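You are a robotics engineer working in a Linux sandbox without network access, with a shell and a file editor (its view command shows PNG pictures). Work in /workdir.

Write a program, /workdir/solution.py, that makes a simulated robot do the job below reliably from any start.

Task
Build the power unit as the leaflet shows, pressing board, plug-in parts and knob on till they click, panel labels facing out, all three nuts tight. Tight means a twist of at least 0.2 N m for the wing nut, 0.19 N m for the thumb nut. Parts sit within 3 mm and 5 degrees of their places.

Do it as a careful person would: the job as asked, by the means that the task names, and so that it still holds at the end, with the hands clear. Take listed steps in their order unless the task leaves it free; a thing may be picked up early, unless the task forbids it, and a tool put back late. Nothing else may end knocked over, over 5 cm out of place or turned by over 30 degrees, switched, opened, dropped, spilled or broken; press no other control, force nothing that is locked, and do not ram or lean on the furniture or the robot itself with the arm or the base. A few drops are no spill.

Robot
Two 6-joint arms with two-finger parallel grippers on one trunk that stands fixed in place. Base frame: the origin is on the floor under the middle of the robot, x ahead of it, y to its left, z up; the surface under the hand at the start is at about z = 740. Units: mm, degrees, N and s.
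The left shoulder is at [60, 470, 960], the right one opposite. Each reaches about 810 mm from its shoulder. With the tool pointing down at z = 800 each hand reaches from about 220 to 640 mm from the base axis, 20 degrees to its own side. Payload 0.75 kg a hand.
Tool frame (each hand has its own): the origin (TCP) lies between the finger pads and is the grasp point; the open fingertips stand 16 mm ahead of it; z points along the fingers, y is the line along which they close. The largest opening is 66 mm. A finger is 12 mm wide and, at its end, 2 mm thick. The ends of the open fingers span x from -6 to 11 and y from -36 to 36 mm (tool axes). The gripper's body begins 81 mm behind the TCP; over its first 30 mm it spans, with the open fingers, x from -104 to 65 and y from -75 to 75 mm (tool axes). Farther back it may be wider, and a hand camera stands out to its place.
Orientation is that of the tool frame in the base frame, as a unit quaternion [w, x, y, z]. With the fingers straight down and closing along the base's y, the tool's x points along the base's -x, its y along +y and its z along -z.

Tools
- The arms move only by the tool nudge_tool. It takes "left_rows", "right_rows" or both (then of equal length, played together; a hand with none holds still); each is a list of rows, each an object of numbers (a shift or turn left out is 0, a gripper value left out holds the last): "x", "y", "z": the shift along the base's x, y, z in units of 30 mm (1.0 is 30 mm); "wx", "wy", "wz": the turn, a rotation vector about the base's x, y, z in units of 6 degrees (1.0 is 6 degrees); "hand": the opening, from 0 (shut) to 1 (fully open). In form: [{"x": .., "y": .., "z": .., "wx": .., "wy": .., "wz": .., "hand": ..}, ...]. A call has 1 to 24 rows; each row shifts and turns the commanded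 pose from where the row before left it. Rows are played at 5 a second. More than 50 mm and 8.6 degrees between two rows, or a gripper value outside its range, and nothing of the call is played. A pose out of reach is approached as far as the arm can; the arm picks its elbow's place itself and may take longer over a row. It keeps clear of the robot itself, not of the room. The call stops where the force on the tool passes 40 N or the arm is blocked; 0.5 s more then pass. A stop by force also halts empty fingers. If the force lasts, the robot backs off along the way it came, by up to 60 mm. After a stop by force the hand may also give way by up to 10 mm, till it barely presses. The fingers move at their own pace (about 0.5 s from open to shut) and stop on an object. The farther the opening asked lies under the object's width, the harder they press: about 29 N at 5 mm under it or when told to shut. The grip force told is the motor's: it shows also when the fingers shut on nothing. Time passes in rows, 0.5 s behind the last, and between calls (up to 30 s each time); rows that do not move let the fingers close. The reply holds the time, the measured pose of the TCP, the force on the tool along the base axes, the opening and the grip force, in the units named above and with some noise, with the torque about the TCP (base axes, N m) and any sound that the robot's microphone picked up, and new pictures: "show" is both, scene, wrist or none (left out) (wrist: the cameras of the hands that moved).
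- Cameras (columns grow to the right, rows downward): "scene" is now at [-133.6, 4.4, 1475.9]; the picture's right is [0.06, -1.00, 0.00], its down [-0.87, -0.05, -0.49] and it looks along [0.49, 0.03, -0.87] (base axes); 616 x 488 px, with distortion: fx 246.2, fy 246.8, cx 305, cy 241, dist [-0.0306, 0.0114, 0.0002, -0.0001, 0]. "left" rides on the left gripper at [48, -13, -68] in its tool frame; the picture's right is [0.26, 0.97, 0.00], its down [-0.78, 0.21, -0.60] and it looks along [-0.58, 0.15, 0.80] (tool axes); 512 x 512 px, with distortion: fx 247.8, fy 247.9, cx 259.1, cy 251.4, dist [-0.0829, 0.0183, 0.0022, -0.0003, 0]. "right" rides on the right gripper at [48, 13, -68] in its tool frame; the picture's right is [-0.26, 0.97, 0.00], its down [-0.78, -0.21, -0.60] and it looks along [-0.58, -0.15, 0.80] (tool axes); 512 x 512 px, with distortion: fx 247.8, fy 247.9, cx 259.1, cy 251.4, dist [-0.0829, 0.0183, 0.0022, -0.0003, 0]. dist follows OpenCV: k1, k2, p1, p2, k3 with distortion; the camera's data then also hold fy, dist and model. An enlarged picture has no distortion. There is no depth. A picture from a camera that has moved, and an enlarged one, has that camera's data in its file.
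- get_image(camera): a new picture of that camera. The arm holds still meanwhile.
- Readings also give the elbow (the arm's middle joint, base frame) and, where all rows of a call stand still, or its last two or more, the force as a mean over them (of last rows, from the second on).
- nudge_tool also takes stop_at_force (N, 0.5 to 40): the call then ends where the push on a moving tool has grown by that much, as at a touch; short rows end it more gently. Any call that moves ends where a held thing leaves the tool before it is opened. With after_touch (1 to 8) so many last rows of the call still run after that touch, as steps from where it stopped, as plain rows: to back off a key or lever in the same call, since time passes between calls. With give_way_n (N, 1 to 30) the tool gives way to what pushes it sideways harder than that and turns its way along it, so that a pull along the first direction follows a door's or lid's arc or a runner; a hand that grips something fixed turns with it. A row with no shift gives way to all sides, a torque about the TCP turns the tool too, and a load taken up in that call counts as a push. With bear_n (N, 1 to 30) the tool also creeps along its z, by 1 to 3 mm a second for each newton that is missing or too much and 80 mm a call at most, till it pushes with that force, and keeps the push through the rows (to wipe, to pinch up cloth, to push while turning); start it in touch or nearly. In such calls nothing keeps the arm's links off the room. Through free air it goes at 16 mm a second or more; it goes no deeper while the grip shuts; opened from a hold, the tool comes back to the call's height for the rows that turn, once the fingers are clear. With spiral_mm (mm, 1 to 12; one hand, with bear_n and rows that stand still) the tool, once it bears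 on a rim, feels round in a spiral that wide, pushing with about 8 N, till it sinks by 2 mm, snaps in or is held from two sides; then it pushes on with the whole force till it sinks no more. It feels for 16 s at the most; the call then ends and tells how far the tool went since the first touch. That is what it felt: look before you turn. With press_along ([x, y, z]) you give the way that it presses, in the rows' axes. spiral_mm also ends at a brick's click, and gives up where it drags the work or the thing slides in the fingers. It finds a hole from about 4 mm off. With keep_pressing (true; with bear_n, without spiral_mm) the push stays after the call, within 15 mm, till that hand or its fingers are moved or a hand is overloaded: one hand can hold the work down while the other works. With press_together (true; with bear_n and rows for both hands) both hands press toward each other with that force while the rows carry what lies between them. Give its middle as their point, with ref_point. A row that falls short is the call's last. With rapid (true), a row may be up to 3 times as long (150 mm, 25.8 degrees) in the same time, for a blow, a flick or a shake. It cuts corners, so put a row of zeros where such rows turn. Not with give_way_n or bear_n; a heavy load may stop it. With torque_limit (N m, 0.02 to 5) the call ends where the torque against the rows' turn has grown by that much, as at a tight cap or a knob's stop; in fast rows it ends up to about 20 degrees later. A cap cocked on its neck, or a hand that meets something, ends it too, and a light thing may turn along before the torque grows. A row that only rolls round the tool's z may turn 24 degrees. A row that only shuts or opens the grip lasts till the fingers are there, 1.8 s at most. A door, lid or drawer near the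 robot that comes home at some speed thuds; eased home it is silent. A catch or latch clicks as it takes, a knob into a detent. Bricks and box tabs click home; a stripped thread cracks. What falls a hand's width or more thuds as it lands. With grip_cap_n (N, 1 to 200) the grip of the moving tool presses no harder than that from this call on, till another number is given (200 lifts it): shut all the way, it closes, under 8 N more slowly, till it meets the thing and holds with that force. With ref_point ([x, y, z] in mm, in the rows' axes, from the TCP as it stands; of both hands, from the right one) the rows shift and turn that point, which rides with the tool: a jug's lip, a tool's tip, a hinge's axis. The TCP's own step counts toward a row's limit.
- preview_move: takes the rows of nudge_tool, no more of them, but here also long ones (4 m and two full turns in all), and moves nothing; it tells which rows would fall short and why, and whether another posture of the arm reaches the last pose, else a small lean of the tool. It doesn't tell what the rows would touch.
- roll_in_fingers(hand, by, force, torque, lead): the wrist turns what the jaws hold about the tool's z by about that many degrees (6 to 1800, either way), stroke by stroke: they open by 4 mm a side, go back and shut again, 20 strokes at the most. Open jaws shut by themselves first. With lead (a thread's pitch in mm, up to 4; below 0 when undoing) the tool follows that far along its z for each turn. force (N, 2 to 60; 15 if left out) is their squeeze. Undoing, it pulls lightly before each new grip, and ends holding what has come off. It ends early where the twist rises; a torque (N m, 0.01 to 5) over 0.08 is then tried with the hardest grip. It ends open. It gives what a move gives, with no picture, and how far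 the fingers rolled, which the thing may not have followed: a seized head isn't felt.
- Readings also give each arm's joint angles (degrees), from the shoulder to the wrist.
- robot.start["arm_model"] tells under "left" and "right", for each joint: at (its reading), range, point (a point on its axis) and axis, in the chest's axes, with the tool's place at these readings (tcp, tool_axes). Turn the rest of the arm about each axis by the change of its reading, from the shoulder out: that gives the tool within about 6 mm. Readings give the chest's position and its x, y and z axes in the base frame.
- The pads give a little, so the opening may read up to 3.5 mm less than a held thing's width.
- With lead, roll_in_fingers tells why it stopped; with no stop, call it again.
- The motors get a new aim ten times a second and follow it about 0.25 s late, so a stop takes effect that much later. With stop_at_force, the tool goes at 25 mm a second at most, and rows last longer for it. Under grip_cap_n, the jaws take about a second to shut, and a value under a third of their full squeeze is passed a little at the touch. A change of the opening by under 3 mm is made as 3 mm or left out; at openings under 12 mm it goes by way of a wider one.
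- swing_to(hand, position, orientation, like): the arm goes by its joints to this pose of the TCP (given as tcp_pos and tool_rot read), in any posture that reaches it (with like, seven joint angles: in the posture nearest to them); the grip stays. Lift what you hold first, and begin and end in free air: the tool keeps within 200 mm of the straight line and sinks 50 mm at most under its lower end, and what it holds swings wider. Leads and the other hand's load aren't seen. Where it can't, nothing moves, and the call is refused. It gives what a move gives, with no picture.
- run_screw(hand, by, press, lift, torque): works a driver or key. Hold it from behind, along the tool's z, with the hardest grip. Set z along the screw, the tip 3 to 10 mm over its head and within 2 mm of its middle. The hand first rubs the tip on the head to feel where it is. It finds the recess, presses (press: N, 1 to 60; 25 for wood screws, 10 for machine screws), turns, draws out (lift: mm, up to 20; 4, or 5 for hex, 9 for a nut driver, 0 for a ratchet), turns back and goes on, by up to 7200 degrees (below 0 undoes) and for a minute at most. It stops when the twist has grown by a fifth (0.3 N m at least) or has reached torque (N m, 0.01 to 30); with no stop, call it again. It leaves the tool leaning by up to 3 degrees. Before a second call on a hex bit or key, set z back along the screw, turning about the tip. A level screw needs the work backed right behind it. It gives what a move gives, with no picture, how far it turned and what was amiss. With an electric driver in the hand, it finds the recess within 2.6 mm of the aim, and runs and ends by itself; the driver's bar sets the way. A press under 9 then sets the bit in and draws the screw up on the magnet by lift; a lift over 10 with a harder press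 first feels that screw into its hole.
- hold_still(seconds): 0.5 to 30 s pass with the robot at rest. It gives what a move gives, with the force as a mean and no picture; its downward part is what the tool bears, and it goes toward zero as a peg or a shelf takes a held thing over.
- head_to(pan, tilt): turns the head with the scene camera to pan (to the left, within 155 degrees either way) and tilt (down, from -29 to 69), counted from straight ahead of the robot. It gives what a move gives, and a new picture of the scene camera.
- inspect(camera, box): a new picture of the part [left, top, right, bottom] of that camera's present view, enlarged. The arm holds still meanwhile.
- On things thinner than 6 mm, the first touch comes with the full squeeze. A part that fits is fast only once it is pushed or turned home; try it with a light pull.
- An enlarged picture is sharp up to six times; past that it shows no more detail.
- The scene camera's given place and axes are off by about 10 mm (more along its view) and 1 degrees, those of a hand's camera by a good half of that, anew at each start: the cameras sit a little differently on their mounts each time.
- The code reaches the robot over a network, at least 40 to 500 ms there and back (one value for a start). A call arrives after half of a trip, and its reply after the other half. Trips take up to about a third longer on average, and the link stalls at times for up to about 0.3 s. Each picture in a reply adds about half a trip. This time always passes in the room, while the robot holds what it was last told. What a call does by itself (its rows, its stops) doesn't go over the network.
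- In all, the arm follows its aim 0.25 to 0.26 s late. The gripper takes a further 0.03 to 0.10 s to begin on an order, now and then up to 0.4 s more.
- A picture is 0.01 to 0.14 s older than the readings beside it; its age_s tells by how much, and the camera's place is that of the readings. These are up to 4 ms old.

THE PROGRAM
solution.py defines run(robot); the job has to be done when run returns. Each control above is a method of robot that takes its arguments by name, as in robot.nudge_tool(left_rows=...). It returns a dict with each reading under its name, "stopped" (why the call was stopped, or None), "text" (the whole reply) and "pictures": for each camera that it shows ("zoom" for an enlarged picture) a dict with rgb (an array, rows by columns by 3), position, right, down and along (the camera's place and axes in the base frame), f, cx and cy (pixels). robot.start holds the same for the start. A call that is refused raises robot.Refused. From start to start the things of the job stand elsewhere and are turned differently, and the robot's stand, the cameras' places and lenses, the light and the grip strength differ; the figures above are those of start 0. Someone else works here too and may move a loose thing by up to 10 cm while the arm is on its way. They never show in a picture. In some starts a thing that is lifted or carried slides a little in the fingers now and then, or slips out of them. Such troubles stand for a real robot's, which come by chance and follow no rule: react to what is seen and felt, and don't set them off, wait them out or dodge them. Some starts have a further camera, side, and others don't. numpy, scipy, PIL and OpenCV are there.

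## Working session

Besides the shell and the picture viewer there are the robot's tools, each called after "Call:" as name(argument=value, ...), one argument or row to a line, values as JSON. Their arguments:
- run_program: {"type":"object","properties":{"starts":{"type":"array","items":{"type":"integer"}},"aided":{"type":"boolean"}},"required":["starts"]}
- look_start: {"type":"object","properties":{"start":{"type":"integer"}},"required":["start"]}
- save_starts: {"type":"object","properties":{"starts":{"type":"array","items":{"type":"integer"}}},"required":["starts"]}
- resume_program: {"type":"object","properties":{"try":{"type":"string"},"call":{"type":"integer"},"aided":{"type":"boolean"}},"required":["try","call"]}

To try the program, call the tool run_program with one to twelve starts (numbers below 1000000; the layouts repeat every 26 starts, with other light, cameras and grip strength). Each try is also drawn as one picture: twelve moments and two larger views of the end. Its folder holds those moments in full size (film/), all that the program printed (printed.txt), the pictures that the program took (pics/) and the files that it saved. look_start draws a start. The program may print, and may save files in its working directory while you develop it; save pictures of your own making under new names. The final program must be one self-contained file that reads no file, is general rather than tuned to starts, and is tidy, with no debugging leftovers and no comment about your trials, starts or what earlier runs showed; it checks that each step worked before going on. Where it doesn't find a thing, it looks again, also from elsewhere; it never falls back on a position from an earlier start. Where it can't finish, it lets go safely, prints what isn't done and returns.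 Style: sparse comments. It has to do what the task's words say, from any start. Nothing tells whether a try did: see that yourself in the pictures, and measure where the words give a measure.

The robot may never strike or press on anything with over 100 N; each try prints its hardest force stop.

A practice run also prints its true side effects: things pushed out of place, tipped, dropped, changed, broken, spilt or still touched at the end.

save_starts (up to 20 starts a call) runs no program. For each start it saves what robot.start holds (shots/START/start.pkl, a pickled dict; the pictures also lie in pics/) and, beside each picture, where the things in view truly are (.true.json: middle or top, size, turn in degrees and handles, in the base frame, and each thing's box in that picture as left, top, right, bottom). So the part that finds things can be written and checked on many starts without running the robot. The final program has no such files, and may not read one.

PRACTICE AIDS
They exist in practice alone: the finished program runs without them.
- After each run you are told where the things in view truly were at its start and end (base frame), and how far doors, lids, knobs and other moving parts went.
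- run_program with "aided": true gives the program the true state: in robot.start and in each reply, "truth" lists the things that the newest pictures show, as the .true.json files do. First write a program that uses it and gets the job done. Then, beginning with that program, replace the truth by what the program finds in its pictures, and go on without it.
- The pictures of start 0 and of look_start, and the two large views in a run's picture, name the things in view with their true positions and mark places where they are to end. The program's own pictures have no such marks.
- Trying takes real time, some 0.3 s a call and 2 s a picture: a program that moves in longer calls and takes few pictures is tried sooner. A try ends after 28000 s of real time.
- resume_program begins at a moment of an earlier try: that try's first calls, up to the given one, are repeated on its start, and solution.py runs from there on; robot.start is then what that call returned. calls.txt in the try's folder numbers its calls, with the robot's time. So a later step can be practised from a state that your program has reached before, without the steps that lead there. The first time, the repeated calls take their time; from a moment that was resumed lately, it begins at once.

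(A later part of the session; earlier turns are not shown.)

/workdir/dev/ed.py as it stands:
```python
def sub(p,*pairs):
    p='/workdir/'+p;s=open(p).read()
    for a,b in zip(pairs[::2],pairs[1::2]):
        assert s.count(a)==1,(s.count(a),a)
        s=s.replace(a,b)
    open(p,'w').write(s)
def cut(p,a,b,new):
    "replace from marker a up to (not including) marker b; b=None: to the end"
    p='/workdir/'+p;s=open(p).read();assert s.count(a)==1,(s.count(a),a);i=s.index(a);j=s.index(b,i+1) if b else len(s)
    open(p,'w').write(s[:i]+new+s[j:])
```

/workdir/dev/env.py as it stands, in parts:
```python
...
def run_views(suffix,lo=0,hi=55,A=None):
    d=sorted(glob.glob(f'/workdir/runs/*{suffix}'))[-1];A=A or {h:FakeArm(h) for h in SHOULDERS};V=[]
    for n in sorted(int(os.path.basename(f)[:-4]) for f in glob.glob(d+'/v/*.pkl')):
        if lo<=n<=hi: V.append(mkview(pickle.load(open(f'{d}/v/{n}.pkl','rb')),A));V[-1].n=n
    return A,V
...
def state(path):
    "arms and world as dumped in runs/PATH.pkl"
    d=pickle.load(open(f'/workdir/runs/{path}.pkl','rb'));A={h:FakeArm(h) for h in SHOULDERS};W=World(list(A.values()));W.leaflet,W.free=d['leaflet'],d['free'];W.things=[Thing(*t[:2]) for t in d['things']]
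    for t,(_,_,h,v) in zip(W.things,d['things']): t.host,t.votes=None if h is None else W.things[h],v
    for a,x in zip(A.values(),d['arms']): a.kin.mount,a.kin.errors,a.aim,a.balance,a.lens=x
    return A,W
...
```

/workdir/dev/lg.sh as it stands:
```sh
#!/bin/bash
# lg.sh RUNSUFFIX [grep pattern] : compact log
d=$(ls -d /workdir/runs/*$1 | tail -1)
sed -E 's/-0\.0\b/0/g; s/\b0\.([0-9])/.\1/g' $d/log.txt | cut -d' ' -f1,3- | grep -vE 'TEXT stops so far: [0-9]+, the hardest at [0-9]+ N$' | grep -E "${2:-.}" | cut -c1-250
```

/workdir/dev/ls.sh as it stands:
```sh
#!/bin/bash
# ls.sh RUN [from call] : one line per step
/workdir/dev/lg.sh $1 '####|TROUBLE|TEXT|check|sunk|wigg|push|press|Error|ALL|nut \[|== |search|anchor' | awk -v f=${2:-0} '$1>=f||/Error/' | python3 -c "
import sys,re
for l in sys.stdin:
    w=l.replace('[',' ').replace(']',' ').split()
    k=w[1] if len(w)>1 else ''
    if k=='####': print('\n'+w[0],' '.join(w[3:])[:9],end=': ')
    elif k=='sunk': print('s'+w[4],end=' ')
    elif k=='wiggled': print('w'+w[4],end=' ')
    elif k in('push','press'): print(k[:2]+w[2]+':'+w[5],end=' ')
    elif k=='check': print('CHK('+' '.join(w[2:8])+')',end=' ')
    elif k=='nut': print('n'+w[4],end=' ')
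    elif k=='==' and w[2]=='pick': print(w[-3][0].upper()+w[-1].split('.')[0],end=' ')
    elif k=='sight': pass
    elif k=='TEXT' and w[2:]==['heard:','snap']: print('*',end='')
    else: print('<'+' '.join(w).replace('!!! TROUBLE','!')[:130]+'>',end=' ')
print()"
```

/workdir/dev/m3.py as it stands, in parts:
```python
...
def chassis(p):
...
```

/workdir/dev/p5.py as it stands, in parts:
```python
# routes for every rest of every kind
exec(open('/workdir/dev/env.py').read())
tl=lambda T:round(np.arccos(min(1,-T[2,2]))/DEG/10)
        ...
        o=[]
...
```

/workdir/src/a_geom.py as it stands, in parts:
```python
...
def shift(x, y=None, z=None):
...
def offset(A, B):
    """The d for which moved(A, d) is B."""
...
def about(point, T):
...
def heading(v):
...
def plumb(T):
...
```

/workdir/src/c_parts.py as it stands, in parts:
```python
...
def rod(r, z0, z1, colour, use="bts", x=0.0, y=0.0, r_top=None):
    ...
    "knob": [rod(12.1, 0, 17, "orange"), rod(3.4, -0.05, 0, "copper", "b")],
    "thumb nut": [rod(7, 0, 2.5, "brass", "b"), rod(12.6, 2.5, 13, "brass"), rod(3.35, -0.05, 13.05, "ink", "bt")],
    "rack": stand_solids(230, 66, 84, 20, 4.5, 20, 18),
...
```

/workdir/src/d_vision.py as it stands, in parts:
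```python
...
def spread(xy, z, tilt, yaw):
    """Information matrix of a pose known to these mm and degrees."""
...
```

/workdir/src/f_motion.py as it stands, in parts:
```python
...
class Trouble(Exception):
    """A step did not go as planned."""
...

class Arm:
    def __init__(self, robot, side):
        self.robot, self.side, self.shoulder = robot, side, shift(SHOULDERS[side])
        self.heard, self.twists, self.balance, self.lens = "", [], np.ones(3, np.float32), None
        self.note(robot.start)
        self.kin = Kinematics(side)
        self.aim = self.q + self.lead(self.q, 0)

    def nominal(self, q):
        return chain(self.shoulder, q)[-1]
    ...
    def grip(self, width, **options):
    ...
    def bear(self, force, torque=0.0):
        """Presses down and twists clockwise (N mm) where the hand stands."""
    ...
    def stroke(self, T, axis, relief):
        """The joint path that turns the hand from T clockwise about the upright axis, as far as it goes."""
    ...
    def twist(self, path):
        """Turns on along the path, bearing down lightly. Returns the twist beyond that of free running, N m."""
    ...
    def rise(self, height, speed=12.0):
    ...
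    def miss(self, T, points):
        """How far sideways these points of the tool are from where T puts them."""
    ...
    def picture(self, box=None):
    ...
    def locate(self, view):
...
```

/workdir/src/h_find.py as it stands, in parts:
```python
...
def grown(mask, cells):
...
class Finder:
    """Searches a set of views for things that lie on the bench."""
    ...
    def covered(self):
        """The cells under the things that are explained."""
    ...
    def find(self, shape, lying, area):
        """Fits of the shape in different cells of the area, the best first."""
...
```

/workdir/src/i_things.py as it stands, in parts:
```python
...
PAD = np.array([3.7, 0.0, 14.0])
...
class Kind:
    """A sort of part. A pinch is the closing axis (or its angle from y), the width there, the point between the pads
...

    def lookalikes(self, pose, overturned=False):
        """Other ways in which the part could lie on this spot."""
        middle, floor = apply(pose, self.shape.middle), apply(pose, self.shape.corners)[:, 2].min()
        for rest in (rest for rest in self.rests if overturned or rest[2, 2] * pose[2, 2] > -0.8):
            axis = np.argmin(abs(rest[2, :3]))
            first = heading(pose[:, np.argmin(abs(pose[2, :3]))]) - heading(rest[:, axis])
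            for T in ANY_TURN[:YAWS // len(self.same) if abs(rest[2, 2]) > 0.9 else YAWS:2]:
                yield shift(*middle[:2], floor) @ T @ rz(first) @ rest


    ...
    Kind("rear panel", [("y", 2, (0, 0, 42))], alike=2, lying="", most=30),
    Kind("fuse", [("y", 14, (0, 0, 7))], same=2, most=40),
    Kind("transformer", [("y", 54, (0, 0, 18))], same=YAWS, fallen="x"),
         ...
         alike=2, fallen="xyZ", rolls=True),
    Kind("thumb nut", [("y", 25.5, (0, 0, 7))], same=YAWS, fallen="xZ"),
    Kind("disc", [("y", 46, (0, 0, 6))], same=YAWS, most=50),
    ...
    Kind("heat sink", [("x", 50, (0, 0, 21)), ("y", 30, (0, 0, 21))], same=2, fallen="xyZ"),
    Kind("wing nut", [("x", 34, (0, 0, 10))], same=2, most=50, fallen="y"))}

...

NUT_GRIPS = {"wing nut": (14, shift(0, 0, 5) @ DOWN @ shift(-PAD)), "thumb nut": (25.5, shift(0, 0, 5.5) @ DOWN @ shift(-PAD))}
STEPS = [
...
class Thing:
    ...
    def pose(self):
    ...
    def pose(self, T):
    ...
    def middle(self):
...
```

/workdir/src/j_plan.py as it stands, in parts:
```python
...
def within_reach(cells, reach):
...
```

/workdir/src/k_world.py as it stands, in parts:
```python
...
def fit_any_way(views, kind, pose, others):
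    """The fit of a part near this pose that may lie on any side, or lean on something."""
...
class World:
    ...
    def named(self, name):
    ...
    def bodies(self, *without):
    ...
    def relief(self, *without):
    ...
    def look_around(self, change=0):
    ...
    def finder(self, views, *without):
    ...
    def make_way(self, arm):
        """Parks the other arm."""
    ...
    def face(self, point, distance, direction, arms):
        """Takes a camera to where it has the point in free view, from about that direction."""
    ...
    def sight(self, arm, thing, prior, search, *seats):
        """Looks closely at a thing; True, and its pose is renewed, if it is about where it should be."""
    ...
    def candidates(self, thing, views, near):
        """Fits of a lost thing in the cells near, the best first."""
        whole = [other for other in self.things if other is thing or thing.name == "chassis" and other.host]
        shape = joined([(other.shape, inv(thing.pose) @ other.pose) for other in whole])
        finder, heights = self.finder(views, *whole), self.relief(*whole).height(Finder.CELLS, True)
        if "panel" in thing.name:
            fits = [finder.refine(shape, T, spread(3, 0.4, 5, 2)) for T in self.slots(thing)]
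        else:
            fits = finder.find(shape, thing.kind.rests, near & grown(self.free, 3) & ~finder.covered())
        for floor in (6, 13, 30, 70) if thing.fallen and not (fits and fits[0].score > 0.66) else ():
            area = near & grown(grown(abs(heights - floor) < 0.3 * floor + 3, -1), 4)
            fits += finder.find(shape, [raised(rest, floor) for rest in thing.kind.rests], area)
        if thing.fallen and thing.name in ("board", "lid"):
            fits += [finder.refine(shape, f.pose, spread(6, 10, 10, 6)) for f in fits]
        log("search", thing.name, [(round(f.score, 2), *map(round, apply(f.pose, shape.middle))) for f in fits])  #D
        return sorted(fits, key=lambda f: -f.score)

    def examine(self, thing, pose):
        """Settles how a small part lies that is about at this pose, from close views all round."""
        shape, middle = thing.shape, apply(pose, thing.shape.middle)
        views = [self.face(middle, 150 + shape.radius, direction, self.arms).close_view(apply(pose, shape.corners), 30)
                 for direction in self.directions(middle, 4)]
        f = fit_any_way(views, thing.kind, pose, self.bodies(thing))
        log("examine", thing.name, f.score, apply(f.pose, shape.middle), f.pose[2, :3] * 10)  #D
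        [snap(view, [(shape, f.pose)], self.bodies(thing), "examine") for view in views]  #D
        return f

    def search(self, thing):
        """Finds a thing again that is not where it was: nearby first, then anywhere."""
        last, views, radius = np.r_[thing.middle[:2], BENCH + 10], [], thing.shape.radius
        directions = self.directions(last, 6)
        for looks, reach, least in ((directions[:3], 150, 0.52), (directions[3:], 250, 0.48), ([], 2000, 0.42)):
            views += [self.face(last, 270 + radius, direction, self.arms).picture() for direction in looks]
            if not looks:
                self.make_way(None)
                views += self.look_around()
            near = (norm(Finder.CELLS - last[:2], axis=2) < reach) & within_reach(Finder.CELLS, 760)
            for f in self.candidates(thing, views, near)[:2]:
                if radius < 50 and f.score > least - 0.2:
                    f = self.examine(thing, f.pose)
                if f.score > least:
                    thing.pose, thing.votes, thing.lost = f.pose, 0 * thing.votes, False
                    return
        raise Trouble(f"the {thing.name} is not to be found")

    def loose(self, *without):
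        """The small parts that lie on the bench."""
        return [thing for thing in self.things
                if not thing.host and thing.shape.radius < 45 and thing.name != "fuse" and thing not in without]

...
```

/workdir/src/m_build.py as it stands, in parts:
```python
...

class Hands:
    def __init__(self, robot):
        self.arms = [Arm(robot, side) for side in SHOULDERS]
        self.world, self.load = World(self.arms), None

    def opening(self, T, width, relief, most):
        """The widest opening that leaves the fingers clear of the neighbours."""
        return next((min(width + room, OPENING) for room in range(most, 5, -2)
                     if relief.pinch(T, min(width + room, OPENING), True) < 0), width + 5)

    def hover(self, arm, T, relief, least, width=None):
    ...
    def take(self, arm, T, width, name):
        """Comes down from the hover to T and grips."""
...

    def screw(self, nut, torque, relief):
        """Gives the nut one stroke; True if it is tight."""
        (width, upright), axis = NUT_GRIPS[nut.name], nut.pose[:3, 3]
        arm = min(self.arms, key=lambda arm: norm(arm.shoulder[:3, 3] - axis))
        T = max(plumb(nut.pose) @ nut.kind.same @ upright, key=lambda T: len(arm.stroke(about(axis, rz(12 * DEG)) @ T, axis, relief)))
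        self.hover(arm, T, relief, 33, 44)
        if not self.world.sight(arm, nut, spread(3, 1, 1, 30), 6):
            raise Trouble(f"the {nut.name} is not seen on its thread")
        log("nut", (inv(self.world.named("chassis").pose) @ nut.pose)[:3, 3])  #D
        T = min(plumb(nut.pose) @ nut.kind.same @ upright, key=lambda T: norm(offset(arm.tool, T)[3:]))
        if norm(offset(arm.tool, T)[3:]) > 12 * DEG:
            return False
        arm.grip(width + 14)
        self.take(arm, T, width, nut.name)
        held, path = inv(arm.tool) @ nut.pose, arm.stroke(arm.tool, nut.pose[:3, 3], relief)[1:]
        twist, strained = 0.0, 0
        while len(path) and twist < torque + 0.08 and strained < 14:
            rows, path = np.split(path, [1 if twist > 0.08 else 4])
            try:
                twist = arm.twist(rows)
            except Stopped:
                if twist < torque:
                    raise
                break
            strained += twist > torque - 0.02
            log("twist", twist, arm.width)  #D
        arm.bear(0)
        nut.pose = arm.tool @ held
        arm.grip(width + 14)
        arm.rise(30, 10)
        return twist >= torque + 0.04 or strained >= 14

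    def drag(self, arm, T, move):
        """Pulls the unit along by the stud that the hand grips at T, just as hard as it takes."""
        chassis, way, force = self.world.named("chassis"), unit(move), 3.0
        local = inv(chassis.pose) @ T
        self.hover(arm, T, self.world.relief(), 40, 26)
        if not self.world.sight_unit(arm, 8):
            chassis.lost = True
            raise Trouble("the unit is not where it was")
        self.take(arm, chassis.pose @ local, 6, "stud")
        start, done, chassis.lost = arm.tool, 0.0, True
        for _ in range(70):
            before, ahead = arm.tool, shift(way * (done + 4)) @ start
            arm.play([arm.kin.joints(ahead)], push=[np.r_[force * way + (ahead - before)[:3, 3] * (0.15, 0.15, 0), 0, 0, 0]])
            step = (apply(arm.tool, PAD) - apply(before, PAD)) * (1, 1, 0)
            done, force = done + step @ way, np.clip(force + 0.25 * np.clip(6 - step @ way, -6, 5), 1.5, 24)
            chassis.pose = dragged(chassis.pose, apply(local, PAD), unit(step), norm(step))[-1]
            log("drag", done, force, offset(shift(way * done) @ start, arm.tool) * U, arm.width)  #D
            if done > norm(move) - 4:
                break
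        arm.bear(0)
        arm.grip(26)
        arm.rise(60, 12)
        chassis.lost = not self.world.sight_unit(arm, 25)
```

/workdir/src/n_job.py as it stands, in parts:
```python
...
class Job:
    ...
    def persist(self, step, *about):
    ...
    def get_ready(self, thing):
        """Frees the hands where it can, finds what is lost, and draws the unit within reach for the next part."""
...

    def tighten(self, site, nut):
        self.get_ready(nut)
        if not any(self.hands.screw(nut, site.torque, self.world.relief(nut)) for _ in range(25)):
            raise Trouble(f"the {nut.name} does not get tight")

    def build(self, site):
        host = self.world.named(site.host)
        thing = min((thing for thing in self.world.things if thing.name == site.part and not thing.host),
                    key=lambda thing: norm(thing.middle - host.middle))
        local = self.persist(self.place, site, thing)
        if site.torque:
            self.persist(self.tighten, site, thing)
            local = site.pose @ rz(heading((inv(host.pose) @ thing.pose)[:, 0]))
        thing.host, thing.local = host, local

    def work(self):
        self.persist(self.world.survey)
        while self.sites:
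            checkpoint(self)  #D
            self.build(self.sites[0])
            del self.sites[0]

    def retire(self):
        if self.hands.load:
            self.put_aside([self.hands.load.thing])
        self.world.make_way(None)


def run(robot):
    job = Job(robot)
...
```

View /workdir/pics/c1.png

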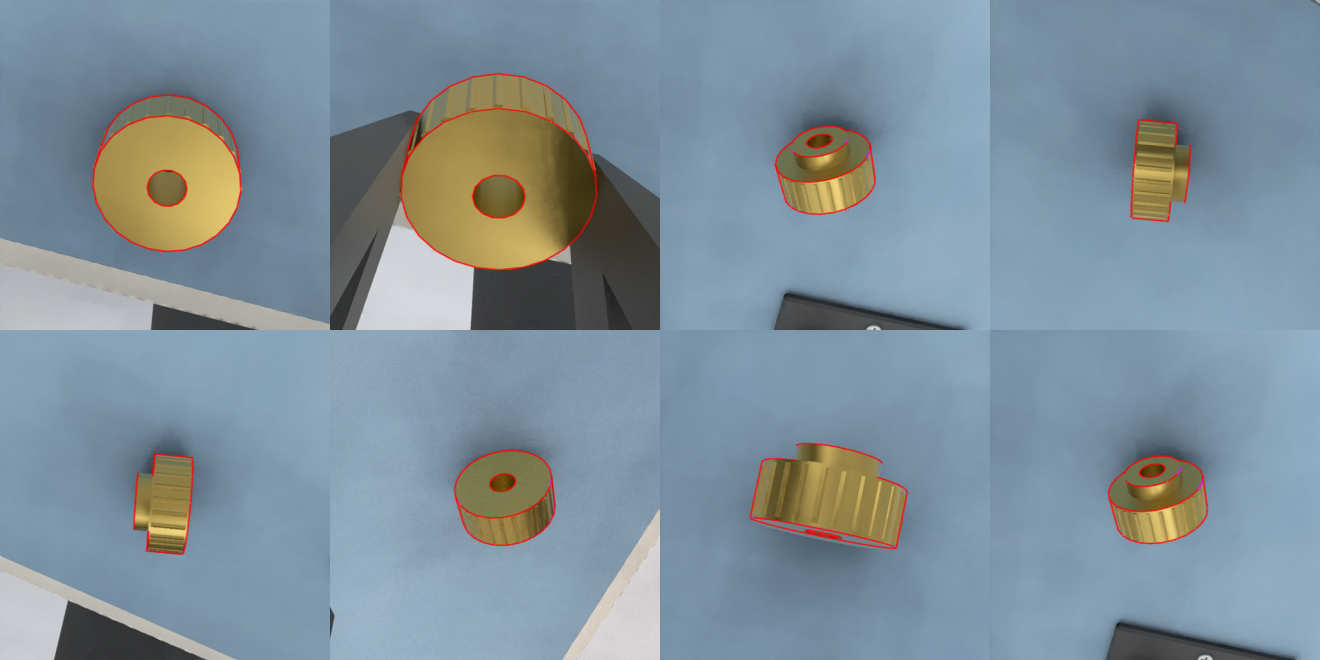

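```bash
cd /workdir && python3 - <<'E'
exec(open('dev/ed.py').read())
sub('src/c_parts.py','''[rod(7, 0, 2.5, "brass", "b"), rod(12.6, 2.5, 13, "brass"), rod(3.35, -0.05, 13.05, "ink", "bt")]''',
 '''[rod(7.5, 0, 4, "brass", "b"), rod(12.6, 4, 13.8, "brass"), rod(3.35, -0.05, 13.85, "ink", "bt")]''')
sub('src/i_things.py','''Kind("thumb nut", [("y", 25.5, (0, 0, 7))]''','''Kind("thumb nut", [("y", 25.5, (0, 0, 8))]''',
 '''(25.5, shift(0, 0, 5.5) @''','''(25.5, shift(0, 0, 7.5) @''',
 '''Kind("fuse", [("y", 14, (0, 0, 7))], same=2, most=40),''','''Kind("fuse", [("y", 14, (0, 0, 7)), ("y", 14, (11, 0, 7), 0.6), ("y", 14, (-11, 0, 7), 0.6)], same=2, most=40),''',
 '''Kind("wing nut", [("x", 34, (0, 0, 10))], same=2, most=50, fallen="y"))}''',
 '''Kind("wing nut", [("x", 34, (0, 0, 10)), (107, 33.5, (0, -1, 10), 3)], same=2, most=50, fallen="y"))}''',
 '''    def lookalikes(self''','''    def settled(self, pose):
        """Of the poses that are as good as this one, the nearest to a known way of lying."""
        same = [about(self.shape.middle, rx(a * DEG)) for a in range(360)] if self.name == "fuse" else self.same
        return max(pose @ same, key=lambda T: max(rest[2, :3] @ T[2, :3] for rest in self.rests))

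    def lookalikes(self''')
sub('src/k_world.py','''            fits = finder.find(shape, thing.kind.rests, near & grown(self.free, 3) & ~finder.covered())''',
'''            fits = finder.find(shape, thing.kind.rests, near & grown(grown(self.free, 8), -10) & ~finder.covered())''',
'''        f = fit_any_way(views, thing.kind, pose, self.bodies(thing))
''','''        f = fit_any_way(views, thing.kind, pose, self.bodies(thing))
        f.pose = thing.kind.settled(f.pose)
''')
cut('src/k_world.py','    def search(self, thing):','    def loose(self','''    def search(self, thing):
        """Finds a thing again that is not where it was: nearby first, then anywhere."""
        last, views, radius = np.r_[thing.middle[:2], BENCH + 10], [], thing.shape.radius
        directions, best = self.directions(last, 6), Fit(thing.pose)
        for looks, reach, least in ((directions[:3], 150, 0.55), (directions[3:], 250, 0.52), ([], 2000, 0.42)):
            views += [self.face(last, 270 + radius, direction, self.arms).picture() for direction in looks]
            if not looks:
                self.make_way(None)
                views += self.look_around()
            near = (norm(Finder.CELLS - last[:2], axis=2) < reach) & within_reach(Finder.CELLS, 760)
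            for f in self.candidates(thing, views, near)[:3]:
                if radius < 50 and f.score > least - 0.2:
                    f = self.examine(thing, f.pose)
                best = max(best, f, key=lambda f: f.score)
                if best.score > 0.55:
                    break
            if best.score > least:
                thing.pose, thing.votes, thing.lost = best.pose, 0 * thing.votes, False
                return
        raise Trouble(f"the {thing.name} is not to be found")

''')
cut('src/m_build.py','    def screw(self','    def drag(self','''    def screw(self, nut, torque, relief):
        """Gives the nut one stroke, and returns the twists that were felt."""
        (width, upright), axis, chassis = NUT_GRIPS[nut.name], nut.pose[:3, 3], self.world.named("chassis")
        arm = min(self.arms, key=lambda arm: norm(arm.shoulder[:3, 3] - axis))
        T = max(plumb(nut.pose) @ nut.kind.same @ upright,
                key=lambda T: len(arm.stroke(about(axis, rz(12 * DEG)) @ T, axis, relief)))
        self.hover(arm, T, relief, 33, 44)
        if not any(self.world.sight(arm, nut, spread(search / 2, 1, 1, 30), search) for search in (6, 20)):
            chassis.lost = True
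            raise Missing(f"the {nut.name} is not seen on its thread")
        log("nut", (inv(chassis.pose) @ nut.pose)[:3, 3])  #D
        T = min(plumb(nut.pose) @ nut.kind.same @ upright, key=lambda T: norm(offset(arm.tool, T)[3:]))
        if norm(offset(arm.tool, T)[3:]) > 12 * DEG or arm.miss(T, PAD) > 14:
            return []
        arm.grip(width + 14)
        self.take(arm, T, width, nut.name)
        held, path = inv(arm.tool) @ nut.pose, arm.stroke(arm.tool, nut.pose[:3, 3], relief)[1:]
        twists, firm = [0.0], arm.width - 1.2
        while len(path) and arm.width > firm and twists[-1] < torque + 0.08 and not slipping(twists, torque):
            rows, path = np.split(path, [1 if max(twists[-3:]) > 0.12 or twists[-1] > 0.08 else 4])
            try:
                twists.append(arm.twist(rows))
            except Stopped:
                break
            log("twist", twists[-1], arm.width)  #D
        arm.bear(0)
        nut.pose = shift(*(nut.pose - arm.tool @ held)[:2, 3], 0) @ arm.tool @ held
        arm.grip(width + 14)
        arm.rise(30, 10)
        return twists

''')
sub('src/m_build.py','''class Hands:
''','''def slipping(twists, torque):
    """Whether the fingers have begun to slide round a nut that is tight."""
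    return max(twists) > max(torque + 0.02, twists[-1] + 0.07) or sum(twist > torque - 0.02 for twist in twists) > 10


class Hands:
''')
sub('src/f_motion.py','''class Arm:
''','''class Missing(Trouble):
    """A part is gone from where it was put in."""


class Arm:
''')
cut('src/n_job.py','    def tighten(self','    def work(self','''    def tighten(self, site, nut):
        """Screws the nut down; False if it turns out not to be on its thread."""
        host, twists = self.world.named(site.host), [0.0]
        for _ in range(2):
            self.get_ready(nut)
            nut.pose = shift(*(host.pose @ site.pose - nut.pose)[:2, 3], 0) @ nut.pose
            with suppress(Missing):
                for _ in range(25):
                    twists += self.hands.screw(nut, site.torque, self.world.relief(nut))
                    host.pose = shift(*(nut.pose - host.pose @ site.pose)[:2, 3], 0) @ host.pose
                    if max(twists) > site.torque + 0.04 or sum(twist > site.torque for twist in twists) > 3:
                        return True
                raise Trouble(f"the {nut.name} does not get tight")
        nut.lost = nut.fallen = True
        return False

    def build(self, site):
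        host = self.world.named(site.host)
        thing = min((thing for thing in self.world.things if thing.name == site.part and not thing.host),
                    key=lambda thing: norm(thing.middle - host.middle))
        for _ in range(4):
            local = self.persist(self.place, site, thing)
            if not site.torque or self.persist(self.tighten, site, thing):
                turned = site.pose @ rz(heading((inv(host.pose) @ thing.pose)[:, 0]))
                thing.host, thing.local = host, turned if site.torque else local
                return
        raise Trouble(f"the {thing.name} does not stay on its thread")

''')
E
python3 dev/lint.py; cat > dev/t2.py <<'E'
exec(open('/workdir/dev/env.py').read())
def log(*a): print(*a)
A,W=state('042_start14/state189');_,V=run_views('042_start14',217,222,A);t=W.named('wing nut');t.pose=shift(280,-28,740)
for v in V: v.arm.locate(v)
W.candidates(t,V,norm(Finder.CELLS-(280,-28),axis=2)<150)
E
python3 dev/t2.py; python3 dev/p5.py 3 | grep -E 'wing|thumb|fuse'
```

```text
attr? {'setter', 'CORNER', 'as_rotvec', 'SPREAD', 'from_matrix', 'CELLS', 'from_rotvec'}
name? set() unused set()
2506 lines; long: 5
search wing nut [(0.65, 351, 2, 747), (0.22, 414, -23, 747)]
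wing nut [0.13 0.99 0.  ] 6.7 R34:4>5 L34:0>0 (0.2s)
thumb nut [0.99 0.13 0.  ] 3.5 R26:4>5 L26:0>0 (0.4s)
thumb nut [ 0.  0. -1.] 6.2 R26:4>5 R26:4>5 L26:0>0 (0.5s)
```

```bash
cd /workdir && for r in 3 13 9 20; do echo "=== $r"; dev/ls.sh 042_start$r | grep '<' | cut -c1-900; done
```

```text
=== 3
712 8 heat si: <712 == pull right -86.9 23.3 .0> R19 s2.1 pu8:2.0 pu14:1.7 *pu20:.5 CHK(-.2 -.4 1.1 -.3 .0 .2) 
778 9 relay: R42 <792 anchor -.5 -.1 1.3 1.6 -2.1 -.4> L s4.9 w4.8 s4.6 w4.6 s5.0 w5.1 s1.9 pu8:1.8 pu14:1.3 *pu20:.4 CHK(-.1 .2 .7 -.8 .1 -.4) 
907 11 fuse: R10 s6.0 w5.7 pu8:5.6 pu14:4.5 <937 anchor .3 0 -.2 .0 2.1 .1> pu20:4.6 pu26:-.3 <941 anchor -1.8 -.1 -3.1 .1 3.5 .2> s6.2 w5.5 pu8:5.5 pu14:4.0 pu20:4.0 pu26:4.1 CHK(-.2 -.1 3.4 .2 .3 -.6) pr12:-1.1 pr18:-3.9 pr24:-4.4 pr29:-4.6 pr34:-5.2 <986 TEXT stopped in row 3 (right hand): the held thing left the tool; the commanded pose is now the measured one> CHK(-.4 -1.7 3.5 .3 .2 -1.1) <988 ! the fuse does not sit right> L <1002 TEXT stopped in row 3 (left hand): the force on the tool passed its limit at 40 N (the readings are from after the stop); the> <1002 ! the left arm fell short (stopped in row 3 (left hand): the force on the tool passed its limit at 40 N (the readings are fro> <1004 == aside fuse> <1006 anchor 1.5 0 .3 -.2 11.6 -1.0> L <1028 ! the unit is not where it was> <1029 == aside fuse> <1048 search chassis (.75, 402, 114, 781)> L s5.5 pu8:4.7 pu14:2.2 *pu20:-.7 CHK
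1083 12 termin: R R50 <1113 ! the fingers do not get down round the terminal block> R R50 <1146 anchor 2.7 .1 2.7 .2 9.3 .1> L s1.1 pu8:.9 pu14:.9 *pu20:0 CHK(.2 -.4 .2 -.6 -.8 .0) 
1187 13 fan: R29 L <1226 anchor 4.0 .0 -2.8 -.9 3.5 -.8> s17.5 w17.0 s16.9 w16.8 s17.1 w17.1 s18.5 w17.6 s18.9 w18.4 s17.8 w15.0 s2.6 CHK(.2 -.7 .5 .1 -.2 .0) 
1307 14 front : L <1324 anchor -.4 -.4 -.7 .3 .0 .0> s-.5 CHK(0 .0 .0 .0 .0 .0) 
1348 15 rear p: L10 <1366 anchor 1.2 .0 -.8 -.1 .7 -.2> s.1 CHK(0 -.5 .0 .1 .2 -.1) 
1429 17 knob: R9 <1441 anchor 0 .1 .2 -.2 .3 0> s6.5 w2.8 s1.0 pu8:.8 *pu14:-.2 CHK(.1 .0 0 .0 .0 0) 
1738 19 thumb : R <1749 anchor -.1 .4 .6 .0 .1 .0> s6.6 CHK(.4 1.5 6.6 -.3 -.2 .1) n76.7 n76.0 n75.4 n74.5 n73.6 n72.8 n71.6 n70.7 
2028 20: <2029 ALL DONE> 
=== 13
95 1 board: <95 == aside transformer> L <115 == aside disc> L R39 L20 s1.3 pu8:.5 *pu14:-.3 CHK(-.1 0 -.2 .0 .1 .6) 
250 4 wing nu: <250 == pull left -125.6 33.6 .0> R10 L s5.3 CHK(.3 .0 4.7 -.1 .0 .4) n52.7 n52.0 n51.5 n51.0 n50.7 n50.2 n49.7 n49.3 n48.6 n48.1 n47.4 n46.9 
611 5 choke: R L s4.6 w1.2 s1.1 pu8:1.0 pu14:.7 pu20:-1.4 <666 anchor 0 .1 -2.2 -.1 -.3 .7> *pu26:-3.0 CHK(.4 -.1 -.3 .2 -.3 -.9) 
672 6 capacit: R2 <685 TEXT stopped in row 8 (right hand): the held thing left the tool; the commanded pose is now the measured one> <685 ! the right arm fell short (stopped in row 8 (right hand): the held thing left the tool; the commanded pose is now the measure> <694 search capacitor (.67, 363, -158, 753), (.17, 292, -111, 761), (.15, 294, -273, 762), (.13, 295, -230, 762)> R41 L s4.8 w1.4 s1.6 pu8:1.4 pu14:1.3 pu20:-3.4 <764 anchor -2.0 .1 -4.6 -.2 -3.8 -.1> pu26:-7.0 <766 anchor -1.6 .0 -8.2 -.1 -.7 -.1> CHK(-.1 -.6 1.8 -.8 .0 -.4) pr12:-.8 *pr18:-1.7 CHK(-1.6 -.7 1.0 -1.0 2.0 -.1) 
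869 8 heat si: <869 == pull left -135.2 -36.2 .0> R20 L10 <940 anchor -.1 0 -.5 -.1 -.3 0> s2.1 pu8:2.0 *pu14:.8 CHK(.1 .0 .7 .0 -.1 .3) 
961 9 relay: R1 R42 L s1.5 pu8:1.4 <1035 anchor .8 0 -.4 .0 1.0 0> pu14:1.5 *pu20:.8 CHK(-.1 .4 1.1 -.9 .2 .1) 
1043 10 fuse: R19 s8.1 w5.3 s5.3 pu8:5.1 pu14:2.8 <1073 anchor .1 .1 3.3 -.1 -11.4 -.6> <1076 anchor -1.4 -.1 -2.6 .2 1.2 .7> <1077 ! the unit is not where it was> <1079 == aside fuse> <1100 search chassis (.71, 424, 128, 782)> R20 s7.7 w6.2 s6.0 w5.4 pu8:3.6 *pu14:.9 CHK(-.3 -1.5 .9 .1 .4 -.3) 
1243 13 fan: R10 L30 <1275 anchor 10.8 2.5 -12.6 -2.8 23.8 2.4> <1275 anchor .2 -.3 -.2 6.8 -.1 10.5> s0 CHK(-.2 -.1 0 0 -.1 .1) 
1297 14 front : L <1314 anchor 0 .0 -.2 .1 -.2 -.2> s-.5 CHK(0 .1 .0 .0 0 -.1) 
1347 15 rear p: L9 <1366 anchor .2 .0 -.5 .0 -.6 -.2> s55.0 w38.6 s32.9 w32.4 <1396 anchor 7.4 0 -2.4 .1 11.5 -.1> s.3 CHK(-.1 -.6 -.1 .0 .1 0) 
1459 17 knob: R20 s.4 pu8:.3 <1486 anchor .4 .1 -.5 .0 2.3 0> pu14:.3 pu20:-.3 <1491 TEXT stopped in row 2 (right hand): the force on the tool passed its limit at 40 N (the readings are from after the stop); th> <1491 ! the right arm fell short (stopped in row 2 (right hand): the force on the tool passed its limit at 40 N (the readings are f> <1493 == aside knob> <1495 anchor -8.0 .1 -7.5 -.1 -1.1 .0> R20 s2.6 pu8:2.3 pu14:1.9 pu20:1.1 *pu26:-8.6 CHK(.1 .6 .6 -.3 .7 .0) 
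1542 18 thumb : R20 L <1574 anchor -.3 .1 .3 .0 -1.0 0> s12.5 w12.6 s12.3 w12.2 s12.6 w9.1 s5.9 CHK(2.5 .3 6.4 .1 -.3 .8) n76.4 n75.7 n74.9 n74.0 n73.1 n72.3 n71.2 
1838 19 thumb : <1838 == pull left -15.0 26.0 .0> R10 s6.7 CHK(1.2 1.4 6.0 .1 -.2 .5) n76.1 n75.2 n74.4 n73.5 n72.8 n72.1 n71.0 n70.3 n70.0 <2194 TEXT stopped in row 4 (left hand): the held thing left the tool; the commanded pose is now the measured one> <2194 ! the left arm fell short (stopped in row 4 (left hand): the held thing left the tool; the commanded pose is now the measured> <2199 ! the thumb nut is not seen on its thread> <2202 ! the thumb nut is not seen on its thread> <2205 ! the thumb nut is not seen on its thread> <2208 ! the thumb nut is not seen on its thread> 
=== 9
208 4 wing nu: <208 == pull left -164.2 44.0 .0> R L s4.9 CHK(.3 -.2 4.5 -.2 -.3 .4) n52.6 n51.7 n51.2 n50.6 n50.4 n49.8 n49.3 n48.9 n48.2 n47.8 n47.2 n46.7 
1117 14 front : L <1134 anchor .1 -.2 -.7 .1 .0 -.2> s-.5 CHK(.3 .4 .2 -.1 .2 .0) 
1166 15 rear p: L <1184 anchor -1.0 -1.9 -2.0 1.6 -.1 -.1> s1.8 CHK(.2 .2 .1 -.1 .1 -.1) 
1211 16 lid: L <1219 ! a poor grip on the lid> L <1223 ! the lid is not where it was> <1231 search lid (.97, 369, 556, 753)> L s.2 CHK(.0 -.2 .1 .1 -.1 .0) 
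1297 18 thumb : L10 s6.9 <1324 ! the thumb nut does not sit right> L s6.7 CHK(.8 .2 6.7 .0 -.1 -.3) n76.9 n76.1 n75.1 n74.4 n73.7 n72.8 n71.9 
1557 19 thumb : <1557 == pull left -86.6 -50.0 .0> R s6.7 CHK(-.1 -.2 6.6 -.7 -.4 -.1) n76.5 n75.9 n75.1 n74.2 n73.0 n72.1 n71.1 n70.4 <1829 TEXT stopped in row 1 (right hand): the held thing left the tool; the commanded pose is now the measured one> <1829 ! the right arm fell short (stopped in row 1 (right hand): the held thing left the tool; the commanded pose is now the measur> n70.6 <1903 TEXT stopped in row 4 (right hand): the held thing left the tool; the commanded pose is now the measured one> <1903 ! the right arm fell short (stopped in row 4 (right hand): the held thing left the tool; the commanded pose is now the measur> <1909 ! the thumb nut is not seen on its thread> <1912 ! the thumb nut is not seen on its thread> <1915 ! the thumb nut is not seen on its thread> 
=== 20
56 0 seat: L <58 ! the seat is not where it was> <67 search seat (.96, 371, 232, 748), (.24, 190, 265, 749), (.21, 190, 240, 749)> L s50.3 w44.1 s41.3 w33.6 s-.7 CHK(.0 -.8 -.3 .2 .2 1.5) 
115 1 board: R30 <128 TEXT stopped in row 4 (right hand): the held thing left the tool; the commanded pose is now the measured one> <128 ! the right arm fell short (stopped in row 4 (right hand): the held thing left the tool; the commanded pose is now the measure> <137 search board (.7, 560, -186, 752), (.71, 560, -186, 752)> R29 s1.0 pu8:.6 pu14:.5 *pu20:-.1 CHK(.1 0 -.1 0 .0 -.1) 
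634 6 capacit: R42 L10 s5.4 w1.4 s1.3 pu8:1.2 pu14:1.2 pu20:-.6 <690 anchor 3.3 -.1 -1.1 .2 4.7 -.1> *pu26:-3.8 CHK(.1 .0 .7 .1 -.1 -.2) 
696 7 capacit: <696 == pull left -155.9 -90.0 .0> R52 L s.8 pu8:.6 pu14:.7 *pu20:-.7 CHK(0 -.3 0 -.2 -.2 2.4) 
790 8 heat si: <790 == pull left -38.8 144.9 .0> R L s5.5 w2.0 s1.8 pu8:1.3 *pu14:.2 CHK(0 -.1 .7 -.1 .0 .5) 
988 11 fuse: R <1000 anchor -.1 -.1 1.9 0 .4 .0> L s5.1 pu8:4.0 *pu14:-.6 CHK(-.8 -.1 .2 .0 1.0 .0) 
1141 14 front : L <1160 anchor .2 -.2 -.7 .2 -.5 0> s.5 CHK(0 .1 0 -.1 0 -.1) 
1189 15 rear p: L <1206 anchor .4 .0 0 .0 .4 -.1> s-1.1 CHK(.2 .4 .2 -1.3 -.6 -.2) 
1238 16 lid: L s8.0 w8.0 s8.2 w8.3 s15.0 w15.0 <1324 TEXT stopped in row 1 (left hand): the held thing left the tool; the commanded pose is now the measured one> <1324 ! the left arm fell short (stopped in row 1 (left hand): the held thing left the tool; the commanded pose is now the measured> <1333 search lid (.16, 542, 166, 755), (.1, 473, 173, 753), (.58, 426, 138, 816), (.14, 218, 59, 823), (.19, 534, 160, 749), (.16, > L1 <1335 ! the lid is not where it was> <1344 search lid (.39, 491, 182, 758), (.07, 475, 179, 752), (.16, 461, 215, 754), (.27, 448, 108, 783), (.41, 411, 95, 822), (.79,> L25 <1347 ! the lid is not where it was> <1357 search lid (.12, 477, 261, 752), (.08, 523, 191, 755), (.65, 494, 199, 759), (.36, 417, 141, 824), (.12, 481, 257, 745), (.12> L <1359 ! the lid is not where it was> <1368 search lid (.17, 490, 253, 751), (.08, 514, 181, 755), (.1, 475, 194, 761), (.33
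2038 20: <2040 ALL DONE> 
```

```bash
cd /workdir && dev/lg.sh 042_start3 'push|press|pick' | awk '$1>=907 && $1<=1083' | cut -c1-120; awk '$1==964||$1==985||$1==1078' runs/042_start3/trace.txt; echo; dev/lg.sh 042_start20 . | awk '$1>=1230 && $1<=1325' | cut -c1-110; dev/ls.sh 042_start20 1360 | cut -c1-1200 | head -2; python3 dev/sheet.py 042_start20 400 1252-1262 1327-1333
```

```text
907 == pick fuse .69 right 14 10.13
934 push 8 [-.3 0 5.6 -.3 .4 -.1] [2.3 4.6 12.6]
936 push 14 [-.5 -.3 4.5 -2.5 1.3 -.5] [.4 1.3 15.8]
938 push 20 [-.5 -.5 4.6 -4.5 2.1 -.5] [1.2 3.0 21.6]
940 push 26 [-1.8 -2.9 -.3 -5.1 2.6 -.6] [-1.8 -3.3 24.0]
960 push 8 [.1 .1 5.5 -.1 .3 -.3] [-.7 -1.4 9.6]
962 push 14 [-.1 -.7 4.0 .2 .2 -.3] [.7 .8 15.1]
964 push 20 [-.2 -.9 4.0 .2 .3 -.2] [5.1 8.5 17.2]
966 push 26 [-.2 -1.1 4.1 .1 .1 -.3] [5.6 7.5 21.5]
981 press 12 [.4 .3 -1.1 .1 .1 .2] [-1.5 -1.2 15.6]
982 press 18 [-.1 -.6 -3.9 -.4 .3 .1] [1.3 2.5 16.5]
983 press 24 [-.7 -1.8 -4.4 -.9 .3 .3] [.6 .8 23.1]
984 press 29 [-1.2 -3.3 -4.6 -1.3 .5 .3] [2.2 3.0 25.6]
985 press 34 [-1.6 -5.3 -5.2 -1.9 .8 .5] [5.8 9.0 30.3]
990 == pick fuse .14 left 14 .86
1016 == pick fuse .03 left 14 .81
1048 == pick fuse .34 left 14 .81
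1074 push 8 [-.1 -.3 4.7 -.5 .0 -.3] [-4.2 5.7 11.5]
1076 push 14 [.0 -.2 2.2 -.5 0 -.3] [2.3 -4.7 14.9]
1078 push 20 [.3 .4 -.7 -.5 -.1 -.3] [1.1 -1.3 22.1]
964 r 2 [-3.8 -7.5 -11.9] [352.3 37.6 764.7] [59.9 47.8 71.6 2.7 42.0 -14.8] [5.1 8.5 17.2] 12.7
985 r 2 [-3.4 -6.9 -8.1] [350.5 31.9 771.9] [59.8 46.9 71.3 2.1 44.8 -14.6] [5.8 9.0 30.3] 8.4
1078 l 2 [-2.6 4.0 -9.8] [343.7 50.8 764.4] [-55.2 43.6 78.0 -2.1 58.1 61.8] [1.1 -1.3 22.1] 12.7

1231 sunk [.5 -.4 -1.1 -.2 -.6 .2]
1237 unit .55 166 [.7 -1.1 -.5 -.1 .3 .1]
1238 sight rear panel .71 .73 510 [.8 -.6 .3 -1.3 .2 -.2]
1238 check [.2 .4 .2 -1.3 -.6 -.2] 
1238 #### STATE 16 lid
1238 == pick lid .38 left 13 .82
1241 sight lid .98 .95 598 [.3 .2 -.2 .1 .0 .0]
1245 at [.1 0 0 .0 .0 .3]
1246 grip 12.60 33.50
1248 held .94 471 [.1 -.3 -.2 .3 -.1 -.1] 12.60
1248 put .03 True [376.1 93.4 807.9]
1250 held .93 477 [-.1 .1 2.8 -.2 -.1 -.2] 12.60
1251 unit .00 0 [.0 .0 .1 .0 -.3 0]
1252 play 1.57
1255 held .94 477 [.0 0 0 0 0 0] 12.60
1256 unit .00 0 [.0 .0 .1 .0 -.3 0]
1257 at [.7 -.2 2.5 -.6 0 -.2]
1261 at [1.2 .7 -.3 .2 -.2 .3]
1265 at [.7 -.6 0 -.3 .1 .5]
1270 sunk [.6 -1.0 8.0 -.5 0 .5]
1271 wiggled [1.2 -1.3 8.0 -.6 -.2 .4]
1273 held .95 478 [1.4 .3 .0 -.6 3.4 -.1] 12.60
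1274 unit .00 0 [.0 .0 .1 .0 -.3 0]
1275 play 1.54
1278 held .95 477 [.0 0 0 .0 .0 .0] 12.60
1279 unit .00 0 [.0 .0 .1 .0 -.3 0]
1280 at [-1.5 -1.0 1.6 -.2 -.2 -.2]
1284 at [-.1 -.7 -.2 -.4 -.3 .2]
1288 at [-.2 -.5 -.8 -.1 0 -.7]
1293 sunk [-1.5 -1.8 8.2 -.2 -.1 -.8]
1294 wiggled [-2.1 -2.0 8.3 -.1 -.1 -1.0]
1296 held .94 476 [-1.6 .1 .1 -.3 -3.9 .1] 12.60
1297 unit .00 0 [.0 .0 .1 .0 -.3 0]
1300 held .95 474 [.0 0 .0 .0 .0 .0] 12.60
1301 unit .00 0 [.0 .0 .1 .0 -.3 0]
1302 at [-.1 .4 .6 -.4 -.5 .1]
1306 at [-1.0 -.1 .3 .2 -.3 -.4]
1308 play 1.47
1311 at [.0 -.5 .2 0 -.5 .0]
1313 sunk [1.9 -.9 15.0 -.2 -.6 .1]
1314 wiggled [2.7 -1.8 15.0 -.4 -.9 .0]
1316 held .94 475 [.1 .2 -.2 -.4 .2 -.1] 12.60
1317 unit .00 0 [.0 .0 .1 .0 -.3 0]
1320 held .95 475 [0 0 0 .0 0 0] 12.60
1321 unit .00 0 [.0 .0 .1 .0 -.3 0]
1322 at [-.5 .0 -.5 -.2 -.1 -.2]
1324   TEXT stopped in row 1 (left hand): the held thing left the tool; the commanded pose is now the measured
1324 !!! TROUBLE the left arm fell short (stopped in row 1 (left hand): the held thing left the tool; the comm
<1368 search lid (.17, 490, 253, 751), (.08, 514, 181, 755), (.1, 475, 194, 761), (.33, 413, 128, 821), (.17, 490, 252, 749), (.15,> <1377 search lid (.13, 472, 185, 754), (.11, 505, 153, 755), (.06, 540, 215, 753), (.13, 502, 168, 762), (.19, 452, 155, 765), (.33> <1432 search lid (.56, 368, -756, 750), (.47, 586, -752, 751), (.12, 162, 95, 752), (.18, 193, 99, 758), (.32, 434, 157, 766), (.13> L9 s11.8 w11.8 <1464 anchor -11.6 .1 3.4 -.3 -3.6 -.5> s.4 CHK(-.5 .5 .0 .1 -.3 0) 
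1487 17 knob: R L10 s1.0 pu8:.9 pu14:.5 *pu20:-.3 CHK(.0 -.1 .0 .0 .0 .0) 
5
```

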